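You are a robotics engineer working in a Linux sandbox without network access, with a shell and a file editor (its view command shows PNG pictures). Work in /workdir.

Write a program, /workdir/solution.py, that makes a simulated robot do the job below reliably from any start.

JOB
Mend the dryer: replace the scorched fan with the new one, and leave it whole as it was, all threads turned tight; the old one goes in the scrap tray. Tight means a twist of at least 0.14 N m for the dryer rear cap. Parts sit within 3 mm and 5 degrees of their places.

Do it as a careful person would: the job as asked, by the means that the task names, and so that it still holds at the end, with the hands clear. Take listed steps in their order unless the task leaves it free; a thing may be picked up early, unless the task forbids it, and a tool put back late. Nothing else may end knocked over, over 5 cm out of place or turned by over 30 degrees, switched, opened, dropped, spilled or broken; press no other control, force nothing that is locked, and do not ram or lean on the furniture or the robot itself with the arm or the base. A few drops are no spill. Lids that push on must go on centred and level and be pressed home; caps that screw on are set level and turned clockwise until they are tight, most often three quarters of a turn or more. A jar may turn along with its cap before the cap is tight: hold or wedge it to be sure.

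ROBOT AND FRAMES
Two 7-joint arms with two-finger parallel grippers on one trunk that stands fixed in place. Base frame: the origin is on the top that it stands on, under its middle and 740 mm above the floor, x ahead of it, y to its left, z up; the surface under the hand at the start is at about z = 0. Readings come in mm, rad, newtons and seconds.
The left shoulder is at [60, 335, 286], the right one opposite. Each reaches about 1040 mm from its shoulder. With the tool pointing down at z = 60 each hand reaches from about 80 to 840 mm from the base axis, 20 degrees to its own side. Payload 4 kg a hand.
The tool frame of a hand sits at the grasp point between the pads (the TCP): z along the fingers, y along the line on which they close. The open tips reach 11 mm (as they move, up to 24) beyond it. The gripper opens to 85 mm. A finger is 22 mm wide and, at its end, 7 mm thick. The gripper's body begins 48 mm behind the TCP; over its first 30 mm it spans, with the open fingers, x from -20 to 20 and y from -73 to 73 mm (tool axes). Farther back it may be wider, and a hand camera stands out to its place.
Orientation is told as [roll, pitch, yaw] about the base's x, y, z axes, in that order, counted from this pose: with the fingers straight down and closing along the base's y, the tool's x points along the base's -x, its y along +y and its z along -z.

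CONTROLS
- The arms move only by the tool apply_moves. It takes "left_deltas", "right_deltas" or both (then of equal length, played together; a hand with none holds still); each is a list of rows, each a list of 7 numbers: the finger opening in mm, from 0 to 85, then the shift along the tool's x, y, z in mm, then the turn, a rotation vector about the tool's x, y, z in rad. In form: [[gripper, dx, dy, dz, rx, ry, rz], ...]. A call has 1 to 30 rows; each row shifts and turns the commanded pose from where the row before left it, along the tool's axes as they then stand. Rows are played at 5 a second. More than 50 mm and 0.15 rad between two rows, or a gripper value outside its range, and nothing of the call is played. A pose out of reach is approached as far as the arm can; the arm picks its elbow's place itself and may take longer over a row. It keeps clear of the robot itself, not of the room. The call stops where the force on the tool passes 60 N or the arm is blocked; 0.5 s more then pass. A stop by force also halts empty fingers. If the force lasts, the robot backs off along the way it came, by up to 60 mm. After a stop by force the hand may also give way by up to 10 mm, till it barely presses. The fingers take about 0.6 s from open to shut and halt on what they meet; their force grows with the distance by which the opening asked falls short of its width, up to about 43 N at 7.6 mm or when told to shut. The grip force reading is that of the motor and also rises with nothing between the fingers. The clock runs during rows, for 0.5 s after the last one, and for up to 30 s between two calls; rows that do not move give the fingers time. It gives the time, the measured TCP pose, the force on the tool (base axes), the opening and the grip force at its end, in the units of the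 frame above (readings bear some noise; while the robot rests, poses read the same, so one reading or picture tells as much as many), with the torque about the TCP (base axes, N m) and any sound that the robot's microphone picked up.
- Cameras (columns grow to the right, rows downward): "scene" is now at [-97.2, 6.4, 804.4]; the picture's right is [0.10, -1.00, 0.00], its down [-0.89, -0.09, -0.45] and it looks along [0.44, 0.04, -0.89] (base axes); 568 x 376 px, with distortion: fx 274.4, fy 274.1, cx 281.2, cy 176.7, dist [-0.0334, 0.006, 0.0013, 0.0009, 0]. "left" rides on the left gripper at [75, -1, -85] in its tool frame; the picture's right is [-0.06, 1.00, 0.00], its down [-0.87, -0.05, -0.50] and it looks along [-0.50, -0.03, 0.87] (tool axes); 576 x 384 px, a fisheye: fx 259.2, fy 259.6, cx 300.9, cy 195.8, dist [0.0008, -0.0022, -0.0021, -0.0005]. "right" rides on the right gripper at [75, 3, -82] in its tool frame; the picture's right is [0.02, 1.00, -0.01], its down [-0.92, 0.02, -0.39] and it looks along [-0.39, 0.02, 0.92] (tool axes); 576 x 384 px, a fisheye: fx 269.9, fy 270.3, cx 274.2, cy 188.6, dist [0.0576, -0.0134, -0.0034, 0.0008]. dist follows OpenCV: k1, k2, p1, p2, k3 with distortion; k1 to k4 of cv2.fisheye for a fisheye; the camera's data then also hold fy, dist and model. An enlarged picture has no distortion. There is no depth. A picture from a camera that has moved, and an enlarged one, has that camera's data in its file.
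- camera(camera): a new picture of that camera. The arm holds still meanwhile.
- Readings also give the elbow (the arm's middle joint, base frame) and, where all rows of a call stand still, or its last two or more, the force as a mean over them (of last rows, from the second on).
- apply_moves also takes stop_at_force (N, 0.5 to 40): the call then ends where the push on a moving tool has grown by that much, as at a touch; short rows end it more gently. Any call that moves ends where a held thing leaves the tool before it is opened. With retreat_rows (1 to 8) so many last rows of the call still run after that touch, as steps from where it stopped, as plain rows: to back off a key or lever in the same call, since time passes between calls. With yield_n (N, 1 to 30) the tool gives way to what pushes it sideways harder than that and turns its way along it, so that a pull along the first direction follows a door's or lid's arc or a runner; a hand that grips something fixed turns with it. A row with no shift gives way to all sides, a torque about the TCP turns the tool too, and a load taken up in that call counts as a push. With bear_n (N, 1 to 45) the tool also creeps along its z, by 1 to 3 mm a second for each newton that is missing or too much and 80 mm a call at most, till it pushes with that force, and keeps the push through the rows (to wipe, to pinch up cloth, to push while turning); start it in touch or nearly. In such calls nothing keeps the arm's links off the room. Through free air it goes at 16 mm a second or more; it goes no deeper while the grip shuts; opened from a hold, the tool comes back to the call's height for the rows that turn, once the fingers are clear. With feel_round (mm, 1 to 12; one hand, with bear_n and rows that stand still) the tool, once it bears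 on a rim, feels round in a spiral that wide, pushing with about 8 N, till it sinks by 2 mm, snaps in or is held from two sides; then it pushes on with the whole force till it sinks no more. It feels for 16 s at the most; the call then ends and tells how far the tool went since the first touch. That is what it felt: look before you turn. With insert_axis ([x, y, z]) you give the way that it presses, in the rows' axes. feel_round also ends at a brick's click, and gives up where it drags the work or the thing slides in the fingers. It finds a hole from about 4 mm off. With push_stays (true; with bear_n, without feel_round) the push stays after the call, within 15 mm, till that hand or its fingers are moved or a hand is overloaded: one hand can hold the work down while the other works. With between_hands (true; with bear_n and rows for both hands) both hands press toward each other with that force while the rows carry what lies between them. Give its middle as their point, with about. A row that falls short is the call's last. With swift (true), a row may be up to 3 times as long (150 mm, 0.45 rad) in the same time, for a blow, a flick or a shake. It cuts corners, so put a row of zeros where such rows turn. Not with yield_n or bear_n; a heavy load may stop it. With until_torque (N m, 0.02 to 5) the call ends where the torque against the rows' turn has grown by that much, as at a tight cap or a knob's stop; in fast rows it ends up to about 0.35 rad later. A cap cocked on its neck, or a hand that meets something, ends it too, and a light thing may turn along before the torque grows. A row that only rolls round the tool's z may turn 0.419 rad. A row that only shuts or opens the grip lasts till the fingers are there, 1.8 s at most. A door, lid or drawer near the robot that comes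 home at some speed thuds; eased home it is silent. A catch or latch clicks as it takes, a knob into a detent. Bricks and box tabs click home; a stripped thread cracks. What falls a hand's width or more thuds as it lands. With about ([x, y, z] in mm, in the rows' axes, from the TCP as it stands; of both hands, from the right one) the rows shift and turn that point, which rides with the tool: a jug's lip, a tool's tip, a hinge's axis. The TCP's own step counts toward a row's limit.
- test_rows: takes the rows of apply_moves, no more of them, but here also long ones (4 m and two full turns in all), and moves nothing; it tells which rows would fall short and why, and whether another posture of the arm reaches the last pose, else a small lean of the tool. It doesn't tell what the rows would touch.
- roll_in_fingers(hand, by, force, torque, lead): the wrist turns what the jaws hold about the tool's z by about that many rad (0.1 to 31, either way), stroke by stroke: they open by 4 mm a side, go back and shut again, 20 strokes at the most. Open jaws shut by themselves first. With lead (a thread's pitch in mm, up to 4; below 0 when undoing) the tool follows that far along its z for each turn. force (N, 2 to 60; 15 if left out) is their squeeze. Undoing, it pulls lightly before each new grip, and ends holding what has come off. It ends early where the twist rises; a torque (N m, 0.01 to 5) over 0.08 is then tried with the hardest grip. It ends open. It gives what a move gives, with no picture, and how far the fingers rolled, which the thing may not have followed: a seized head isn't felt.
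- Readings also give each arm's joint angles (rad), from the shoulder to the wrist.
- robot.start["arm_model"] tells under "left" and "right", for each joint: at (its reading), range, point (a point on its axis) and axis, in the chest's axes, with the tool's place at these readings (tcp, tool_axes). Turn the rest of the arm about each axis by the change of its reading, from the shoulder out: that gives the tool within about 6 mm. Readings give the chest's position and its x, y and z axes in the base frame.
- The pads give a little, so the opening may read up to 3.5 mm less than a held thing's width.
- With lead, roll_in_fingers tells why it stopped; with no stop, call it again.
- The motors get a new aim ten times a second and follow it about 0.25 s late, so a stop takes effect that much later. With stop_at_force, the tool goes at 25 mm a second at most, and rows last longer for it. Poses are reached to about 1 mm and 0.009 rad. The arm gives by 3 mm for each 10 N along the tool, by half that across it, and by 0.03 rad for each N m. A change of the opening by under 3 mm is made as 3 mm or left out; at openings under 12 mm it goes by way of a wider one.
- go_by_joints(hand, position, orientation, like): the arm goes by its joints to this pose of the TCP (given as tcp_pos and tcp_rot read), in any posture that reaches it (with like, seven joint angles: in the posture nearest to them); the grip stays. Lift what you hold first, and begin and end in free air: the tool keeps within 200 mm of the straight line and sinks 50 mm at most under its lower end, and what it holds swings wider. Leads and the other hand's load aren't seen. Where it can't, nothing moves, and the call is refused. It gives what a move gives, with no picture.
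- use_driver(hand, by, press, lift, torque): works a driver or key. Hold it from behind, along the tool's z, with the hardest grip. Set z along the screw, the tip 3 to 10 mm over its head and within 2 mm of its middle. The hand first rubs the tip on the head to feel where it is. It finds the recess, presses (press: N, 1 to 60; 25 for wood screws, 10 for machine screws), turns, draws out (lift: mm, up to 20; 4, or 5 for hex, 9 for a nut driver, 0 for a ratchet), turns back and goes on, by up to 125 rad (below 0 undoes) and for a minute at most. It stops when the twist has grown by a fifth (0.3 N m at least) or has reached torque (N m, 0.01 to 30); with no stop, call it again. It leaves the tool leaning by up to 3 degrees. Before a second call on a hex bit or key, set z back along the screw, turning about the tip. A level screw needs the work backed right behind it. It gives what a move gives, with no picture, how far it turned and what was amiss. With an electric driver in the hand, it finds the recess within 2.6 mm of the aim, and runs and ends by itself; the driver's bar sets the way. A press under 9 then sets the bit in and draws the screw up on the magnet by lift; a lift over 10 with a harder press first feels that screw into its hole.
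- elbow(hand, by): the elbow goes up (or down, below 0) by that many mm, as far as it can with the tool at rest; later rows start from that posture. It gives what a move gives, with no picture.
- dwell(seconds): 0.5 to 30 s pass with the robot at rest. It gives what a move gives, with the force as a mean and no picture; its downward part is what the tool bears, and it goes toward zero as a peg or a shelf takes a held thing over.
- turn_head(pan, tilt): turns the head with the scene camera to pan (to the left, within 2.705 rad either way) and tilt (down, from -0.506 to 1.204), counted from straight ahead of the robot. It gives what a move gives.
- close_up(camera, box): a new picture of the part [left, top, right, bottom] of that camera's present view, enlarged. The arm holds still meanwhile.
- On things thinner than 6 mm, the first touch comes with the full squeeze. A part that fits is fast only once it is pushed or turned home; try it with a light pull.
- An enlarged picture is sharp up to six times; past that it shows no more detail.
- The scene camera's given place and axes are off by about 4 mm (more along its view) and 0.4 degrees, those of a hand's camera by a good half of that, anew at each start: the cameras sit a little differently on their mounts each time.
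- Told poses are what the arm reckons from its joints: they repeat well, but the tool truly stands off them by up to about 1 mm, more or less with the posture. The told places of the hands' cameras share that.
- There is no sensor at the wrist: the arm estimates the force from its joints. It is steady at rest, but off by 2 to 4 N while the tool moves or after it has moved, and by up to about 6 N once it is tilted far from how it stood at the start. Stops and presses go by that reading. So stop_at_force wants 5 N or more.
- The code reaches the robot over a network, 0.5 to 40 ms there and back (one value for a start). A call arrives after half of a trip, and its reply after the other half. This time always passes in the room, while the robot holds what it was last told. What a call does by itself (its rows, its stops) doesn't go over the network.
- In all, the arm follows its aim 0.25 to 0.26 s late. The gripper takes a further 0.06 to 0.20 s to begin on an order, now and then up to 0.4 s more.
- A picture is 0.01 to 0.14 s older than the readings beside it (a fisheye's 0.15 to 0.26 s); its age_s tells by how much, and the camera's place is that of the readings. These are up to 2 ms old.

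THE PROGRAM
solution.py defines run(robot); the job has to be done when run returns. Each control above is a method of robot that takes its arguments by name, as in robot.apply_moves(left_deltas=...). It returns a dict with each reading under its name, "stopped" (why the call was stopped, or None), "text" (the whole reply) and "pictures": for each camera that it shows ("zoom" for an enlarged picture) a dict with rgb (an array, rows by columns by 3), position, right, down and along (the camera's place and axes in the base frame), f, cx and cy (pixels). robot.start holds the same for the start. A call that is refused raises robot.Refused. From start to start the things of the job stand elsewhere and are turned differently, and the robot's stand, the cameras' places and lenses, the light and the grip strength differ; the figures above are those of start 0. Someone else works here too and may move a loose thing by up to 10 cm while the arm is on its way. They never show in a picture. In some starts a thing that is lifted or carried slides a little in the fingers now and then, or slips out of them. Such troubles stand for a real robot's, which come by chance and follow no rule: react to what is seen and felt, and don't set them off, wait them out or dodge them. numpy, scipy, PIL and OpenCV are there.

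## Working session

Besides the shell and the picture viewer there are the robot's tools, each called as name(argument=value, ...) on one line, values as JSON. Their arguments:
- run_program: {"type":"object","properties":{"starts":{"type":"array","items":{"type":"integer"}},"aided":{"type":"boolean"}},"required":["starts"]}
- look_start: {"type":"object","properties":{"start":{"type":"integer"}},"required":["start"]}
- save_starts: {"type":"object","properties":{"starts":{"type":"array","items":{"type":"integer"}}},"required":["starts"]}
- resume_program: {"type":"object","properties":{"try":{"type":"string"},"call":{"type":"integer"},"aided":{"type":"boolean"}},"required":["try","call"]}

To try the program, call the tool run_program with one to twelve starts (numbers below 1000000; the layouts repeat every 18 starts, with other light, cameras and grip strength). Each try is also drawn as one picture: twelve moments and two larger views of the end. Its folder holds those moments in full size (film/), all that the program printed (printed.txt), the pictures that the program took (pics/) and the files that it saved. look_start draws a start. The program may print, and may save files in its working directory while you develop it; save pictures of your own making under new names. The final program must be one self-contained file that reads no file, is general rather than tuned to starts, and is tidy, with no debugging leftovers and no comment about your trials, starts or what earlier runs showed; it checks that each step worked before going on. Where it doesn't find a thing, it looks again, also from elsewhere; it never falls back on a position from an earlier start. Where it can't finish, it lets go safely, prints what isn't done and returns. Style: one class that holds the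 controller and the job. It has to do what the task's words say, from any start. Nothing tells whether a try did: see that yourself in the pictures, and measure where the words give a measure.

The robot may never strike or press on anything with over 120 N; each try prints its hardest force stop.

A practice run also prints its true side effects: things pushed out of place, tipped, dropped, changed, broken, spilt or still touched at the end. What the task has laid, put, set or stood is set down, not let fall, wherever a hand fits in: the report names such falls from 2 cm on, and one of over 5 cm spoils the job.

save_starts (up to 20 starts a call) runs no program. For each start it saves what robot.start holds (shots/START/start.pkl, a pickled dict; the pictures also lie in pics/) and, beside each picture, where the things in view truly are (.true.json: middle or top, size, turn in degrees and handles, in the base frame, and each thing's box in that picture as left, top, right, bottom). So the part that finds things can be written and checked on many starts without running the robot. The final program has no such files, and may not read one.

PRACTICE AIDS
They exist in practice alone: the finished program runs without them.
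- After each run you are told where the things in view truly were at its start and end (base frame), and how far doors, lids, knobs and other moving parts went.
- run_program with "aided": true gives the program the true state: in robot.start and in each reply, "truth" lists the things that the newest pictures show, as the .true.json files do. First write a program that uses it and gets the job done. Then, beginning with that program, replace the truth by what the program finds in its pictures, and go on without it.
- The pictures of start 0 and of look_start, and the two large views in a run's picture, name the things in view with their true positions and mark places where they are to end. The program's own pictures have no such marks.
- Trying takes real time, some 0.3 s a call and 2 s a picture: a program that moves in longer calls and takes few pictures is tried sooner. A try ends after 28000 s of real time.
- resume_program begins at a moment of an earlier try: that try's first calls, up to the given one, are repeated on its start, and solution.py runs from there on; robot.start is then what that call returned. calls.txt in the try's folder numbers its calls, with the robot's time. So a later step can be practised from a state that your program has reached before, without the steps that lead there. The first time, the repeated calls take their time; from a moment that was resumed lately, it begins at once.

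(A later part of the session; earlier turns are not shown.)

```bash
cd /workdir && cat dev/b_job.py | head -420
```

```text
def attitude(pose):
    """The tool's axes in a pose, as the columns of a matrix."""
    return (Rotation.from_rotvec([*pose[4:], 0]) * Rotation.from_rotvec(pose[3] * UP)).as_matrix() @ DOWN


def make_pose(point, yaw, lean=0.0):
    """A pose that leans about the line on which the fingers close; a positive lean raises the camera."""
    return np.r_[point, yaw, -np.sin(yaw) * lean, np.cos(yaw) * lean]


def shifted(pose, shift):
    return np.r_[pose[:3] + shift, pose[3:]]


def backed(pose, distance):
    return shifted(pose, -distance * attitude(pose)[:, 2])


def easy_yaw(point, hand='right'):
    """The yaw at which the last joint stands in the middle of its range."""
    return np.arctan2(*(point[:2] - SHOULDER[hand][:2])[::-1]) - np.pi


def eased(pose, hand='right'):
    """The pose, leant as little as it takes to bring the wrist within reach."""
    out = unit((pose[:3] - SHOULDER[hand]) * (1 - UP))
    hinge, extras = np.cross(UP, out), np.linspace(-0.7, 0.7, 141)
    wrists = pose[:3] - HAND * Rotation.from_rotvec(np.outer(extras, hinge)).apply(attitude(pose)[:, 2])
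    reach = np.linalg.norm(wrists - SHOULDER[hand], axis=1)
    extra = extras[np.argmin(np.abs(extras) + np.abs(reach - np.clip(reach, WRIST_NEAR, WRIST_FAR)))]
    return np.r_[pose[:4], pose[4:] + extra * hinge[:2]]


def raised(pose, height, hand):
    return eased(np.r_[pose[:2], max(pose[2], height), pose[3:]], hand)


def within_reach(poses, hand):
    """Whether the arm, with its elbow up, follows these poses inside its joints' ranges and clear of the mast."""
    for pose in poses:
        tool = attitude(pose)
        wrist = pose[:3] - HAND * tool[:, 2] - SHOULDER[hand]
        reach = np.linalg.norm(wrist)
        to_mast = np.linalg.norm(np.linspace(0, wrist[:2], 20) + (SHOULDER[hand] - MAST)[:2], axis=1).min()
        if not WRIST_NEAR - 1 < reach < WRIST_FAR + 1 or to_mast < 110:
            return False
        slope = np.arccos((UPPER_ARM ** 2 + reach ** 2 - FOREARM ** 2) / (2 * UPPER_ARM * reach))
        slope += np.arcsin(wrist[2] / reach)
        elbow = UPPER_ARM * (np.cos(slope) * unit(wrist * (1 - UP)) + np.sin(slope) * UP)
        x, y, z = unit(wrist - elbow) @ tool
        roll = np.unwrap([pose[3] - easy_yaw(pose, hand), np.arctan2(y, x)])[1]
        if abs(roll) > 2.8 or not 0.2 < np.arccos(z) < 2.0:
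            return False
    return True


def waypoints(poses, step, turn):
    """The way from the first pose through the others, in steps and turns no longer than these."""
    way = []
    for first, last in zip(poses, poses[1:]):
        change = last - first
        count = max(1, np.linalg.norm(change[:3]) / step, (abs(change[3]) + np.linalg.norm(change[4:])) / turn)
        way += list(np.linspace(first, last, int(np.ceil(count)) + 1)[1:])
    return way


def make_rows(start, way, opening):
    """The rows of apply_moves that lead from a pose along a way."""
    rows, point, tool = [], start[:3], attitude(start)
    for pose in way:
        shift = np.round((pose[:3] - point) @ tool, 1)
        spin = np.round(Rotation.from_matrix(tool.T @ attitude(pose)).as_rotvec(), 3)
        point, tool = point + tool @ shift, tool @ Rotation.from_rotvec(spin).as_matrix()
        rows.append([float(opening), *shift.tolist(), *spin.tolist()])
    return rows


def hand_boxes(opening):
    """The hand as boxes in the tool's axes, fingers first.

    A box is x from and to, half of y, z from and to, the radius of its upright edges and the gap that it wants.
    """
    tip = fingertip(opening)
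    return np.array([(-11, 11, opening / 2 + 8, tip - 20, tip, 0, 8),
                     (-14, 14, opening / 2 + 16, -20, tip - 20, 0, 12),
                     (-20, 20, 62 + 0.14 * opening, -90, -20, 8, 25),
                     (30, 98, 16, -120, -72, 5, 25),
                     (0, 80, 48, -170, -130, 15, 30),
                     (-58, 40, 40, -135, -85, 35, 25),
                     (-42, 42, 42, -340, -135, 40, 35)], float)


def rod(first, last, radius):
    """A row of balls (x, y, z, radius) between two points."""
    count = 2 + int(np.linalg.norm(np.subtract(last, first)) / (radius / 2 + 4))
    return np.linspace([*first, radius], [*last, radius], count)


def robot_body():
    """The arms' columns and the mast, as balls."""
    return np.vstack([rod(shoulder * (1 - UP), shoulder + 60 * UP, 58) for shoulder in SHOULDER.values()] + [
        rod((0, 0, 0), (0, 0, 35), 58), rod((35, 0, 105), (-130, 0, 105), 32), rod(MAST, MAST + 700 * UP, 45)])


class DryerRepair:
    """Opens the dryer, swaps its fan and closes it again. A step that goes wrong raises RuntimeError."""

    def __init__(self, robot):
        self.robot, self.now, self.heard = robot, robot.start, ''
        self.hand, self.opening, self.trim = 'left', 85.0, np.zeros(6)
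        self.first_views = {hand: self.view_of(robot.start['pictures'][hand], hand) for hand in SHOULDER}
        self.table, self.high = -4.0, LOOKOUT
        self.parts = self.cap, self.filter, self.old_fan, self.new_fan = make_parts(1)
        self.survey_views, self.tried, self.obstacles = [], [], robot_body()
        self.dryer = self.wall = self.free = self.tray = self.held = None

    # The job

    def run(self):
        steps = [('find the dryer and the tray', self.get_ready),
                 ('take off the cap', lambda: self.lay_aside(self.cap)),
                 ('take off the filter', lambda: self.lay_aside(self.filter)),
                 ('put the scorched fan in the tray', self.scrap),
                 ('press on the new fan', lambda: self.mount(self.new_fan, self.press_fan)),
                 ('put back the filter', lambda: self.mount(self.filter, lambda: self.bear(12))),
                 ('screw the cap on tight', lambda: self.mount(self.cap, self.screw_on)),
                 ('make sure that the scorched fan is still in the tray', self.scrap)]
        for done, (name, step) in enumerate(steps):
            if not self.attempt(name, step):
                self.attempt('put down what the hand holds', self.park)
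                self.attempt('lift the hand clear', self.rise)
                print('Not done: ' + '; '.join(name for name, _ in steps[done:]) + '.')
                return
        print('The dryer is mended.')

    def attempt(self, name, step):
        """Runs a step, which looks before it acts, until it works or has failed too often."""
        self.tried = []
        for tries in range(9):
            try:
                if tries:
                    self.withdraw()
                step()
                return True
            except (RuntimeError, self.robot.Refused) as trouble:
                print(f'Trying to {name}: {trouble}.')
        return False

    def get_ready(self):
        self.change_to('right')
        self.survey()
        self.measure_dryer()
        self.map_room()

    def lay_aside(self, part):
        self.take_off(part)
        if self.held:
            self.park()
        else:
            self.locate(part)

    def scrap(self):
        """Sets the scorched fan in the tray, unless it lies there already."""
        fan = self.old_fan
        self.take_off(fan)
        if not self.held and self.is_scrapped():
            return
        if not self.held or self.hand == 'left':
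            self.fetch(fan)
        self.locate_tray()
        along = self.tray.ways[self.tray.half.argmax()]
        self.set_down([self.tray.middle + 4 * UP + offset * along for offset in (0, -22, 22)], self.tray_is_below)
        if not self.is_scrapped():
            raise RuntimeError('the fan lies outside the tray')

    def is_scrapped(self):
        self.locate_tray()
        self.locate(self.old_fan)
        off = middle(self.old_fan, self.old_fan.place) - self.tray.middle
        return (np.abs(self.tray.ways @ off) < self.tray.half - 12).all()

    def mount(self, part, fasten):
        """Fetches a part, lowers it onto the dryer, fastens it and sees that it sits where it should."""
        self.take_off(part)
        self.fetch(part)
        seated, above = make_pose(part.seat, easy_yaw(self.dryer) + (1.5 if part is self.cap else 0)), part.height + 4
        self.travel(shifted(seated, (above + 15 + self.held.top[2]) * UP))
        if self.slide() > (0 if part.is_fan else 2.5) or self.held.axis[2] > -0.999:
            raise RuntimeError(f'the {part.name} has slid in the fingers')
        seated = shifted(seated, -attitude(seated) @ self.held.top)
        self.settle(shifted(seated, above * UP))
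        part.on_dryer = True
        self.touch(above + 6)
        if self.pose()[2] > seated[2] + 10:
            self.bear(8, feel_round=3)
        if self.pose()[2] > seated[2] + 10:
            raise RuntimeError(f'the {part.name} does not go on')
        self.held = None
        fasten()
        self.let_go()
        place = self.look_into_dryer(part)
        if place is None or place.top[2] > part.seat[2] + 1.8:
            raise RuntimeError(f'the {part.name} is not home')

    def press_fan(self):
        """Presses ever harder, giving way to the side, till the fan clicks."""
        self.heard, pressed, start = '', np.zeros(3), self.pose()[:3]
        while 'snap' not in self.heard and self.read('wrist_force')[2] < 52 and pressed[2] > -45:
            step = 0.15 * self.read('wrist_force') * (1 - UP) - 2 * UP
            self.shift(step, 1)
            pressed += step
        self.shift(self.pose()[:3] - start - pressed, 4)
        if 'snap' not in self.heard:
            raise RuntimeError('the fan did not click home')

    def screw_on(self):
        """Turns the cap on stroke by stroke, till the twist stops two strokes running."""
        start, stops = easy_yaw(self.dryer) + 1.5, 0
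        for stroke in range(16):
            stopped = self.roll(3, 0.05 if stops else 0.12, bear_n=6, until_torque=0.5)
            if stopped and not stroke:
                raise RuntimeError('the cap jams at the start of its thread')
            stops = stops + 1 if stopped else 0
            if stops >= 2 and start - self.pose()[3] < 0.6:
                return
            self.regrip_cap(start, self.pose()[2])
        raise RuntimeError('the cap does not get tight')

    def unscrew(self):
        """Turns the gripped cap off stroke by stroke; returns whether it came to follow a light pull."""
        start = self.pose()[3]
        for _ in range(16):
            self.roll(-3, 0.19, lead=2)
            height = self.pose()[2]
            for lift in (4, 8):
                self.shift(4 * UP, 2)
                if self.pose()[2] < height + lift - 2 or self.read('wrist_force')[2] < -8:
                    break
            else:
                return True
            self.shift(-lift * UP, 2)
            self.regrip_cap(start, height)
        return False

    def regrip_cap(self, yaw, height):
        self.let_go()
        self.roll(self.pose()[3] - yaw, 0.19)
        self.settle(make_pose([*self.dryer[:2], height], yaw))
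        self.clamp(self.cap, 2 * self.cap.radius)

    def take_off(self, part):
        """Takes a part off the dryer, if it is there; the first look also tells where it belongs."""
        if self.held or not part.on_dryer:
            return
        place = self.look_into_dryer(part)
        if place is None:
            if part.seat is None:
                raise RuntimeError(f'the {part.name} is not to be seen in the dryer')
            part.on_dryer = False
            return
        part.place = place
        if part.seat is None:
            part.seat = place.top
            self.new_fan.seat = self.old_fan.seat
        for hand in ('right', 'left'):  # Stretched out, the right arm may be too weak to pull off a fan.
            pose, width = self.grasp(part, easy_yaw(self.dryer, hand) - (1.5 if part is self.cap else 0), 0)
            self.change_to(hand)
            self.travel(backed(pose, 35))
            self.grip(width + 14)
            self.settle(backed(pose, 15))
            pose = self.close_on(part, pose, width)
            if self.unscrew() if part is self.cap else self.pull():
                self.hold(part, pose)
                self.shift(30 * UP, 8)
                return
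        raise RuntimeError(f'the {part.name} does not come off')

    def pull(self):
        """Pulls upwards, and gives way again unless what is gripped comes along."""
        height = self.pose()[2]
        self.shift(26 * UP, 2)
        if self.pose()[2] > height + 18:
            return True
        self.shift(-26 * UP, 4)
        return False

    # Handling loose parts

    def fetch(self, part):
        """Gets a part into the right hand, upright unless it is scrap, by way of a clear spot if it lies badly."""
        for _ in range(6):
            self.park()
            self.pick(part)
            if self.hand == 'right' and (part is self.old_fan or self.held.axis[2] < -0.999):
                return
        raise RuntimeError(f'the {part.name} cannot be stood upright')

    def grasp(self, part, yaw, lean):
        """The pose and the width of a grip: a standing fan by its hub, all else across the wall or the ends."""
        top, axis = part.place.top, part.place.axis
        pose = make_pose(top, yaw, lean)
        across, closing, along = attitude(pose).T
        if part.is_fan and axis[2] > 0.9:
            width, floor = 2 * part.hull[0, 0], top[2] - part.hull[1, 1] + 0.8
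            tips = top - part.hull[1, 1] * UP + np.clip(25 * lean, -5, 5) * across
            tips[2] = floor + 11 * abs(np.sin(lean))
        elif abs(axis @ closing) > 0.8:
            width, tips = part.height, middle(part, part.place) - 5 * along
        else:
            width, floor = 2 * part.radius, top[2] - drop(part, axis) + 2
            tips = top - (0.77 if part.is_fan else 0.5) * part.height * axis + max(5, 0.2 * part.height) * along
            tips += along * max(0, floor + 11 * abs(np.sin(lean)) - tips[2]) / along[2]
        return make_pose(tips - fingertip(width) * along, yaw, lean), width

    def grasp_options(self, part):
        """The grips on a lying part; those of the right hand and those that can right it come cheaper."""
        axis = part.place.axis
        pitch = 0.15 if abs(axis[2]) > 0.97 else np.pi / 6 if part.is_fan else np.pi / 2
        yaws = np.arctan2(axis[1], axis[0]) + pitch * np.arange(-90, 60)
        for hand, extra in (('right', 0), ('left', 4)):
            easy = easy_yaw(part.place.top, hand)
            for yaw, lean in product(yaws[np.abs(yaws - easy) < 2.7], LEANS):
                pose, width = self.grasp(part, yaw, lean)
                _, y, z = axis @ attitude(pose)
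                askew = 2 * abs(y) + 6 * max(0, np.arccos(np.clip(-z, -1, 1)) - 0.7)
                cost = extra + 0.03 * (yaw - easy) ** 2 + 0.5 * (lean != 0) + abs(lean) + askew
                yield SimpleNamespace(cost=cost, hand=hand, poses=[pose], opening=width + 14, yaw=yaw, lean=lean)

    def pick(self, part):
        """Finds a loose part, looks at it again from close by and lifts it."""
        view, hand = self.locate(part), self.hand
        for _ in range(3):
            self.grip(85)
            guess = part.place
            chosen = self.approach(self.grasp_options(part), part, lambda pose: backed(pose, 55))
            earlier = [view] if hand == self.hand else []
            view, hand = self.zoom(middle(part, guess), 2 * part.radius + 45), self.hand
            if part.is_fan and abs(guess.axis @ unit(guess.top - view.origin)) < 0.33:
                break  # Edge on, a fan shows no circles.
            place = fit_lying(part, [*earlier, view], middle(part, guess), guess.top[2] - drop(part, guess.axis))
            if not shows(view, part, place):
                raise RuntimeError(f'the {part.name} is no longer there')
            part.place = place
            if np.linalg.norm(place.top - guess.top) < 10 and place.axis @ guess.axis > 0.99:
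                break
            self.withdraw()
        pose, width = self.grasp(part, chosen.yaw, chosen.lean)
        self.grip(width + 14)
        self.settle(backed(pose, 35))
        self.hold(part, self.close_on(part, pose, width))
        self.move([backed(pose, 55), eased(backed(pose, 125), hand)], 12)

    def close_on(self, part, pose, width):
        """Brings the open fingers round a part and grips it; returns the pose in which they did."""
        self.move([pose], 4, stop_at_force=12)
        if np.linalg.norm(self.pose()[:3] - pose[:3]) > 4.5:
            raise RuntimeError(f'the fingers met something on their way to the {part.name}')
        self.clamp(part, width)
        return self.pose()

    def hold(self, part, pose):
        """Notes how a part that was gripped in this pose sits in the hand."""
        tool = attitude(pose)
        centre, axis = (middle(part, part.place) - pose[:3]) @ tool * [1, 0, 1], part.place.axis @ tool
        if abs(axis[1]) < 0.8:
            axis = unit(axis * [1, 0, 1])
        self.held = SimpleNamespace(part=part, top=centre + axis * part.height / 2, axis=axis)
        part.on_dryer = False
        self.slide()

    def slide(self):
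        """Looks at the held part; if it has moved in the fingers, notes where it sits and returns how far it went."""
        held, pose = self.held, self.pose()
        part, tool = held.part, attitude(pose)
        top, axis = pose[:3] + tool @ held.top, tool @ held.axis
        view = self.zoom(top - axis * part.height / 2, 2 * part.radius + 35)
        place = fit_held(part, view, top, axis)
        if np.linalg.norm(np.cross(place.top - top, unit(top - view.origin))) < 1.5 and place.axis @ axis > 0.994:
            return 0
        held.top, held.axis = (place.top - pose[:3]) @ tool, place.axis @ tool
        return np.linalg.norm(place.top - top)

    def park(self):
        """Sets the held part, if any, down on a clear stretch of the table."""
        if not self.held:
            return
        grid = plan_grid(self.table)
        room = CELL * ndimage.distance_transform_edt(self.free)
        for x, y, _, radius in self.loose_things(self.held.part):
            room = np.minimum(room, np.hypot(grid[..., 0] - x, grid[..., 1] - y) - radius)
        reach = np.linalg.norm((grid - SHOULDER['right'])[..., :2], axis=2)
        tall = self.obstacles[self.obstacles[:, 2] > 70]
        distance, nearest = cKDTree(tall[:, :2]).query(grid[..., :2])
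        elbow_room = np.minimum(distance - tall[nearest, 3], grid @ self.wall[0] - self.wall[1])
        awkward = np.abs(reach - np.clip(reach, 340, 520)) + np.maximum(0, 200 - grid[..., 0])
        carry = np.linalg.norm((grid - self.dryer)[..., :2], axis=2)
        merit = np.minimum(room, 80) + 0.5 * np.minimum(elbow_room, 180) - 0.5 * awkward - 0.1 * carry
        merit[(room < 42) | (grid[..., 0] < 0)] = -np.inf
        spots = []
        while len(spots) < 36 and np.isfinite(merit.max()):
            spots.append(grid.reshape(-1, 3)[merit.argmax()])
            merit[np.linalg.norm(grid - spots[-1], axis=2) < 50] = -np.inf
        part = self.held.part
        self.set_down(spots, lambda: True)
        if part.place.axis[2] > 0.999:
            self.table = part.place.top[2] - part.height

    def placing_options(self, spots):
        """The poses that rest the held part on one of the spots; those from which it tips upright come cheapest."""
        held, part, opening = self.held, self.held.part, self.read('grip_width') + 14
        tilts = [0, 0.45 * part.fallen, 0.6 * part.fallen, part.fallen, (part.fallen + np.pi) / 2, np.pi]
        for rank, spot in enumerate(spots):
            for turn, lean in product(np.arange(-2.4, 2.5, 0.3), LEANS):
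                yaw = easy_yaw(spot, self.hand) + turn
                tool = attitude(make_pose(spot, yaw, lean))
                axis = tool @ held.axis
                top = spot + axis * (1 - UP) * part.height / 2 + drop(part, axis) * UP
                poses = [make_pose(top - tool @ held.top, yaw, lean)]
```

```bash
cd /workdir && cat dev/b_job.py | tail -n +421
```

```text
                cost = 0.1 * rank + 0.03 * turn ** 2 + abs(lean)
                if part is not self.old_fan and abs(held.axis[1]) < 0.8:
                    tilt = np.arctan2(-axis @ level(yaw), axis[2])
                    cost += np.interp(abs(tilt), tilts, [0, 5, 16, 10, 22, 20])
                    if 1.3 < abs(tilt) < 2.9:
                        poses.append(make_pose(spot + 35 * UP, yaw, np.radians(-40 if tilt > 0 else 50)))
                yield SimpleNamespace(cost=cost, hand=self.hand, poses=poses, opening=opening)

    def set_down(self, spots, is_ready):
        """Lowers the held part onto the best of the spots till it rests there, and lets go."""
        self.slide()
        held = self.held
        self.approach(self.placing_options(spots), held.part, lambda pose: shifted(pose, 40 * UP))
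        if not is_ready():
            raise RuntimeError('what lies below has changed')
        height = self.pose()[2]
        self.touch(62)
        if height - self.pose()[2] < 22:
            raise RuntimeError('something is in the way below')
        self.slide()
        pose = self.pose()
        held.part.place = SimpleNamespace(top=pose[:3] + attitude(pose) @ held.top, axis=attitude(pose) @ held.axis)
        held.part.on_dryer, self.held = False, None
        self.withdraw()

    # Looking

    def view_of(self, picture, hand):
        pose, trim = self.pose(hand), self.trim * (hand == 'right')
        return make_view(picture, pose[:3], attitude(pose), self.read('grip_width', hand), trim)

    def look(self):
        """A whole view from the working hand, with what that holds masked out."""
        self.rest()
        view = self.view_of(self.robot.camera(camera=self.hand)['pictures'][self.hand], self.hand)
        if self.held:
            part = self.held.part
            centre = view.tcp + view.tool @ middle(part, self.held)
            size = view.focal[0] * (part.radius + 8) / np.linalg.norm(centre - view.origin)
            cv2.circle(view.clear, np.int32(pixels(view, centre)), int(size), 0, -1)
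        return view

    def zoom(self, point, field):
        """An enlarged view about field mm wide around a point."""
        self.rest()
        pose, first = self.pose(), self.first_views[self.hand]
        point = first.tcp + first.tool @ attitude(pose).T @ (point - pose[:3])
        half = np.clip(first.focal[0] * field / np.linalg.norm(point - first.origin) / 2, 40, 150)
        x, y = np.clip(pixels(first, point), half, np.array(first.clear.shape[::-1]) - half)
        box = [int(round(edge)) for edge in (x - half, y - half, x + half, y + half)]
        return self.view_of(self.robot.close_up(camera=self.hand, box=box)['pictures']['zoom'], self.hand)

    def survey(self):
        """Takes three pictures, an L apart, from each of four places over the table."""
        self.grip(85)
        self.trim, self.survey_views = np.zeros(6), []
        for x, y, yaw in ((220, -80, 0), (220, 130, 0), (220, 150, -1.57), (180, -110, -1.57)):
            for dx, dy in ((60, 0), (0, 0), (0, 60)):
                self.move([eased(make_pose([x + dx, y + dy, LOOKOUT], yaw))])
                self.survey_views.append(self.look())

    def measure_dryer(self):
        """Finds the cap's top by sight and by touch, and with it the camera's trim and the parts' size."""
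        sights = agreeing([(view, ray) for view in self.survey_views if (ray := find_rings(view)) is not None])
        if len(sights) < 4:
            raise RuntimeError('the cap is not to be seen')
        top, _ = meeting_point(sights)
        model, sights, ranges = make_parts(1)[0], [], []
        for height, turn in ((110, 1.57), (25, 1.57), (25, 0), (25, -1.57), (110, -1.57)):
            self.move([eased(make_pose(top + height * UP, easy_yaw(top) + turn))])
            view = self.zoom(top, 90)
            ray = top - view.origin
            offsets, sizes = lattice(range(-8, 9), range(-8, 9), [0]), np.arange(0.86, 1.2, 0.02)
            seeds = view.origin + ((ray + offsets) / sizes[:, None]).reshape(-1, 3)
            place = fit(model, [view], seeds, UP, [*(0.5 * view.axes.T[:2]), 0.01 * ray], slack=0.5, tries=1)
            if place.share < 0.6:
                raise RuntimeError('the cap is not where it seemed to be')
            sights.append((view, unit(place.top - view.origin)))
            ranges.append(np.linalg.norm(place.top - view.origin))
        top, _ = meeting_point(sights)
        self.grip(14)
        self.settle(make_pose(top + 36 * UP, easy_yaw(top)))
        self.touch(24, 1)
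        self.dryer, self.trim = meeting_point(sights, self.pose()[2] - fingertip(0))
        self.shift(20 * UP, 10)
        size = np.median([np.linalg.norm(self.dryer - view.origin - view.tool @ self.trim[:3]) / distance
                          for (view, _), distance in zip(sights, ranges)])
        self.parts = self.cap, self.filter, self.old_fan, self.new_fan = make_parts(size)
        self.high = self.dryer[2] + 75

    def map_room(self):
        views = [trimmed(view, self.trim) for view in self.survey_views]
        cloud = np.vstack([relief(views[i + 1], [views[i], views[i + 2]]) for i in range(0, len(views), 3)])
        cloud = cloud[cloud[:, 2] > self.table + 38]
        self.wall = find_wall(cloud)
        self.obstacles = np.vstack([robot_body(), np.insert(thin_out(cloud, 14), 3, 5, axis=1),
                                    rod(self.dryer * (1 - UP), self.dryer - 30 * UP, 38)])
        self.free = sum(sample(view, bare(view), plan_grid(self.table)) for view in views) >= 3
        self.tray = find_tray(views, self.table)
        if self.tray is None:
            self.locate_tray()

    def lookouts(self, near):
        """Views from above: first over the given point, then from ever farther round it."""
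        if not self.held:
            self.change_to('right')
        spots = lattice([60, 200, 340, 480], np.arange(-400, 330, 180), [LOOKOUT]).reshape(-1, 3)
        for spot in [np.r_[near[:2], self.high], *sorted(spots, key=lambda spot: np.linalg.norm(spot - near))]:
            for turn in (0, 1.2, -1.2):
                pose = eased(make_pose(spot, easy_yaw(spot, self.hand) + turn), self.hand)
                if self.room([pose], 85) > 0.8 and self.can_follow(self.route(pose)):
                    self.travel(pose)
                    if not self.held:
                        self.grip(85)
                    yield self.look()
                    break

    def locate(self, part):
        """Finds a loose part, however it lies, and returns the view that shows it.

        A place that is new has to be seen from two sides, unless the whole search yields no better.
        """
        grid, allowed = plan_grid(0), cv2.dilate(np.uint8(self.free), disc(55 / CELL))
        balls = np.vstack([self.obstacles, self.loose_things(part)])
        for x, y, _, radius in balls[balls[:, 2] < self.table + 35]:
            allowed[np.hypot(grid[..., 0] - x, grid[..., 1] - y) < radius] = 0
        known, sightings = [part.place] if part.place else [], []
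        for view in self.lookouts(part.place.top if part.place else self.dryer):
            spots = [middle(part, place) for place in known if sample(view, view.clear, place.top[None, None]).all()]
            fresh = []
            for spot in spots + likely_spots(part, view, self.table, allowed):
                close = self.zoom(spot, 2 * part.radius + 70)
                place = fit_lying(part, [close], spot, self.table)
                to_sight, _ = cKDTree(np.linspace(middle(part, place), close.origin, 100)).query(balls[:, :3])
                if shows(close, part, place) and (to_sight > balls[:, 3] + 4).all():
                    if any(np.linalg.norm(place.top - other.top) < 15 and place.axis @ other.axis > 0.9
                           for other in known):
                        part.place = place
                        return close
                    fresh.append(place)
                    sightings.append((place, close))
            known += fresh
        if not sightings:
            raise RuntimeError(f'the {part.name} is nowhere to be seen')
        part.place, close = max(sightings, key=lambda sighting: sighting[0].share)
        return close

    def locate_tray(self):
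        for view in self.lookouts(self.tray.middle if self.tray else self.dryer):
            if tray := find_tray([view], self.table):
                self.tray = tray
                return
        raise RuntimeError('the tray is nowhere to be seen')

    def tray_is_below(self):
        view, steps = self.look(), np.linspace(-0.85, 0.85, 20)
        floor = self.tray.middle + 15 * UP + lattice(steps, steps, [0])[:, :, 0, :2] * self.tray.half @ self.tray.ways
        seen = sample(view, view.clear, floor) > 0
        return is_red(sample(view, view.rgb, floor))[seen].sum() >= 0.9 * seen.sum()

    def look_into_dryer(self, part):
        """The place of a part on the dryer's axis, or None if it is not there."""
        self.change_to('right')
        for turn in (0, 0.8):
            self.travel(make_pose(self.dryer + 40 * UP, easy_yaw(self.dryer) + turn))
            self.grip(85)
            depth = 0 if part is self.cap else 12 if part.is_fan else 6
            view = self.zoom(self.dryer - (depth + 5) * UP, 2 * part.radius + 35)
            seeds = self.dryer + np.outer(np.arange(-5, 12) - depth, UP)
            place = fit(part, [view], seeds, UP, 0.7 * UP, slack=0.7)
            if shows(view, part, place):
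                return place
        return None

    # Planning

    def loose_things(self, but=None):
        """The tray's rim and the parts on the table, as balls."""
        balls = [[*middle(part, part.place), part.radius + 3] for part in self.parts
                 if part.place and not part.on_dryer and part is not but]
        if self.tray:
            signs = np.array([(1, 1), (1, -1), (-1, -1), (-1, 1)])
            corners = self.tray.middle + 23 * UP + signs * self.tray.half @ self.tray.ways
            balls += [ball for i in range(4) for ball in rod(corners[i - 1], corners[i], 2)]
        return np.reshape(balls, (-1, 4))

    def room(self, poses, opening, but=None):
        """The least share, up to 1, of the wanted gaps that the hand keeps in these poses."""
        balls, boxes = np.vstack([self.obstacles, self.loose_things(but)]), hand_boxes(opening)
        centres = np.c_[boxes[:, :2].mean(1), np.zeros(len(boxes)), boxes[:, 3:5].mean(1)]
        halves, share = boxes[:, [1, 2, 4]] - centres, 1.0
        for pose in poses:
            tool = attitude(pose)
            local = (balls[:, :3] - pose[:3]) @ tool
            near = (np.hypot(local[:, 0], local[:, 1]) - balls[:, 3] < 130) & (local[:, 2] - balls[:, 3] < 35)
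            outside = np.maximum(np.abs(local[near, None] - centres) - halves + np.outer(boxes[:, 5], 1 - UP), 0)
            beside = np.maximum(np.hypot(outside[..., 0], outside[..., 1]) - boxes[:, 5], 0)
            gaps = (np.hypot(beside, outside[..., 2]) - balls[near, 3:]).min(0, initial=np.inf)
            for first, (normal, offset) in ((0, self.wall), (2, (UP, self.table - 15))):
                to_plane = (pose[:3] + centres @ tool.T) @ normal - offset - halves @ np.abs(normal @ tool)
                gaps[first:] = np.minimum(gaps, to_plane)[first:]
            share = min(share, (gaps / boxes[:, 6]).min())
        return share

    def route(self, goal):
        """The poses on the way to a goal: up over the dryer's height, across and down."""
        start = self.pose()
        distance, turn = np.linalg.norm((goal - start)[:2]), np.abs(goal - start)[3:].max()
        if distance < 7 and (turn < 0.1 or min(start[2], goal[2]) > self.high - 45):
            return [goal]
        line = np.linspace(start, goal, 2 + int(max(distance / 90, turn / 0.45)))
        ways = [[raised(pose, height, self.hand) for pose in line] for height in (self.high, LOOKOUT)]
        return max(ways, key=lambda way: self.room([shifted(pose, -20 * UP) for pose in way], 85)) + [goal]

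    def can_follow(self, poses):
        rows = make_rows(self.pose(), waypoints([self.pose(), *poses], 500, 2.5), self.opening)
        return 'every row is in reach' in self.robot.test_rows(**{self.hand + '_deltas': rows})['text']

    def room_for(self, option, part, stand_off):
        """The room on the way to an option's poses and back; none if the arm cannot follow that way."""
        way, hand = list(option.poses), option.hand
        if not within_reach(way, hand):
            return 0
        for pose in option.poses:
            gate = eased(backed(stand_off(pose), 70), hand)
            climb = np.linspace(gate, raised(gate, self.high, hand), 5)
            way += [stand_off(pose), eased(backed(pose, 100), hand), *climb]
        return self.room(way, option.opening, part) if within_reach(way, hand) else 0

    def approach(self, options, part, stand_off):
        """Goes to the stand-off of the cheapest option that has room and is in reach, and returns that option.

        An option's first pose is the goal; further ones must be possible too.
        Its cost grows with lack of room, and if the present step has tried it before.
        """
        queue = [(option.cost, number, None, option) for number, option in enumerate(options)]
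        heapq.heapify(queue)
        while queue:
            cost, number, room, option = heapq.heappop(queue)
            if room is None:
                if (room := self.room_for(option, part, stand_off)) > 0.03:
                    repeats = sum((np.abs(option.poses[0] - pose) < [15, 15, 15, 0.3, 0.2, 0.2]).all()
                                  for pose in self.tried)
                    heapq.heappush(queue, (cost + 0.9 / room - 0.9 + 2 * repeats, number, room, option))
                continue
            self.change_to(option.hand)
            goal = stand_off(option.poses[0])
            *way, gate = self.route(eased(backed(goal, 70), self.hand))
            if self.can_follow([*way, gate, goal, option.poses[0]]):
                self.tried.append(option.poses[0])
                self.move(way)
                self.raise_elbow()
                if room < 1 and not self.held:
                    self.grip(option.opening)
                if self.move([gate, goal], **({'stop_at_force': 15} if room < 0.7 else {})):
                    raise RuntimeError('the hand met something on its way down')
                return option
        raise RuntimeError(f'there is no room for the hand with the {part.name}')

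    # Moving

    def read(self, name, hand=None):
        return np.asarray(self.now[f'{hand or self.hand}_{name}'], float)

    def pose(self, hand=None):
        """The measured pose, its yaw counted on through the last joint's range."""
        hand = hand or self.hand
        point, turn = self.read('tcp_pos', hand), Rotation.from_euler('xyz', self.read('tcp_rot', hand))
        upright = turn.apply(UP)
        lean = unit(np.cross(UP, upright)) * np.arccos(min(1, upright[2]))
        yaw = (Rotation.from_rotvec(-lean) * turn).as_rotvec()[2]
        roll = self.read('joint angles', hand)[6] * (1 if hand == 'right' else -1)
        return np.r_[point, np.unwrap([easy_yaw(point, hand) + roll, yaw])[1], lean[:2]]

    def play(self, rows, **options):
        """Plays rows; returns whether the touch or the twist that was asked for ended them."""
        self.now = self.robot.apply_moves(**{self.hand + '_deltas': rows}, **options)
        self.heard += str(self.now.get('heard', ''))
        stopped = self.now['stopped'] or ''
        if self.held and ('left the tool' in stopped or self.read('grip_width') < self.opening + 1):
            part, self.held = self.held.part, None
            part.place = SimpleNamespace(top=np.r_[self.pose()[:2], self.table], axis=UP)
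            part.on_dryer = np.linalg.norm((part.place.top - self.dryer)[:2]) < 80
            raise RuntimeError(f'the {part.name} slipped out of the fingers')
        if stopped and 'asked' not in stopped and 'feel_round' not in options:
            raise RuntimeError(stopped)
        return bool(stopped)

    def move(self, poses, step=30, turn=0.12, **options):
        way = waypoints([self.pose(), *poses], min(step, 22) if self.held else step, turn)
        for first in range(0, len(way), 30):
            stretch = way[first:first + 30]
            if self.play(make_rows(self.pose(), stretch, self.opening), **options):
                return True
            if np.linalg.norm(backed(self.pose(), 50)[:3] - backed(stretch[-1], 50)[:3]) > 19:
                raise RuntimeError('the arm fell short of where it was sent')
        return False

    def shift(self, shift, step):
        """Shifts the hand's aim a short way; where the hand is held back, it presses or pulls the harder."""
        pose = self.pose()
        self.play(make_rows(pose, waypoints([pose, shifted(pose, shift)], step, 1), self.opening))

    def roll(self, angle, turn, lead=0, **options):
        """Turns the upright hand clockwise, following a thread of this lead."""
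        return self.move([self.pose() - [0, 0, lead * angle / (2 * np.pi), angle, 0, 0]], turn=turn, **options)

    def rest(self, rows=1, **options):
        self.play([[self.opening, 0, 0, 0, 0, 0, 0]] * rows, **options)

    def bear(self, force, **options):
        self.rest(12, bear_n=force, **options)

    def settle(self, goal):
        """Moves to a pose closely. The joints stick over short steps, so each correction takes a run-up."""
        self.move([goal], 15)
        for _ in range(6):
            error = goal - self.pose()
            if (np.abs(error) < [0.45, 0.45, 0.8, 0.02, 0.007, 0.007]).all():
                return
            self.move([backed(goal - 0.4 * error, 3), goal - 0.4 * error])
        if np.abs(goal - self.pose())[:3].max() > 2:
            raise RuntimeError('the hand does not get to its place')

    def travel(self, goal):
        self.move(self.route(goal))
        self.raise_elbow()

    def raise_elbow(self):
        """Brings the elbow back up if it has swung out to the side, where the wall may be."""
        shoulder = SHOULDER[self.hand]
        out = unit((backed(self.pose(), HAND)[:3] - shoulder) * (1 - UP))
        if abs(np.cross(out, self.read('elbow') - shoulder)[2]) > 90:
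            self.now = self.robot.elbow(hand=self.hand, by=100)

    def touch(self, depth, step=2):
        """Lowers the hand till it is stopped twice at the same height."""
        goal = shifted(self.pose(), -depth * UP)
        for _ in range(6):
            height = self.pose()[2]
            if not self.move([shifted(self.pose(), (goal[2] - height) * UP)], step, stop_at_force=6):
                break
            if height - self.pose()[2] < 1:
                return
        raise RuntimeError('the hand found nothing to rest on')

    def grip(self, opening):
        opening = float(np.clip(opening, 0, 85))
        if opening != self.opening:
            self.opening = opening
            self.rest(3)

    def clamp(self, part, width):
        self.grip(width - SQUEEZE)
        if abs(self.read('grip_width') - width) > 2.5:
            raise RuntimeError(f'the fingers missed the {part.name}')

    def let_go(self):
        self.grip(self.read('grip_width') + 12)

    def withdraw(self):
        """Frees the fingers of whatever is not being carried, and backs away."""
        pose = self.pose()
        if not self.held:
            self.let_go()
        distance = min(self.high - pose[2], 100)
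        if distance > 10:
            self.move([eased(shifted(pose, distance * UP) if self.held else backed(pose, distance), self.hand)], 12)

    def rise(self):
        self.withdraw()
        self.move([raised(self.pose(), LOOKOUT, self.hand)])

    def swing(self, bearing, reach):
        """Draws the raised, empty hand in, swings it round its shoulder and puts it out again."""
        start, foot = self.pose(), SHOULDER[self.hand] * (1 - UP)
        first = easy_yaw(start, self.hand) + np.pi
        arc = [make_pose(foot + 260 * level(angle) + 430 * UP, yaw)
               for angle, yaw in np.linspace([first, start[3]], [bearing, bearing - np.pi], 6)]
        self.move([*arc, make_pose(foot + reach * level(bearing) + 430 * UP, bearing - np.pi)], 40, 0.13)

    def change_to(self, hand):
        """Puts the working arm out of the way and makes the other one the working arm, unless it is that already."""
        if hand == self.hand:
            return
        self.rise()
        self.grip(85)
        self.swing(*((0, 200) if hand == 'left' else (2.1, 480)))
        self.hand = hand
        if hand == 'left':
            self.swing(-0.5, 260)


def run(robot):
    DryerRepair(robot).run()
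```

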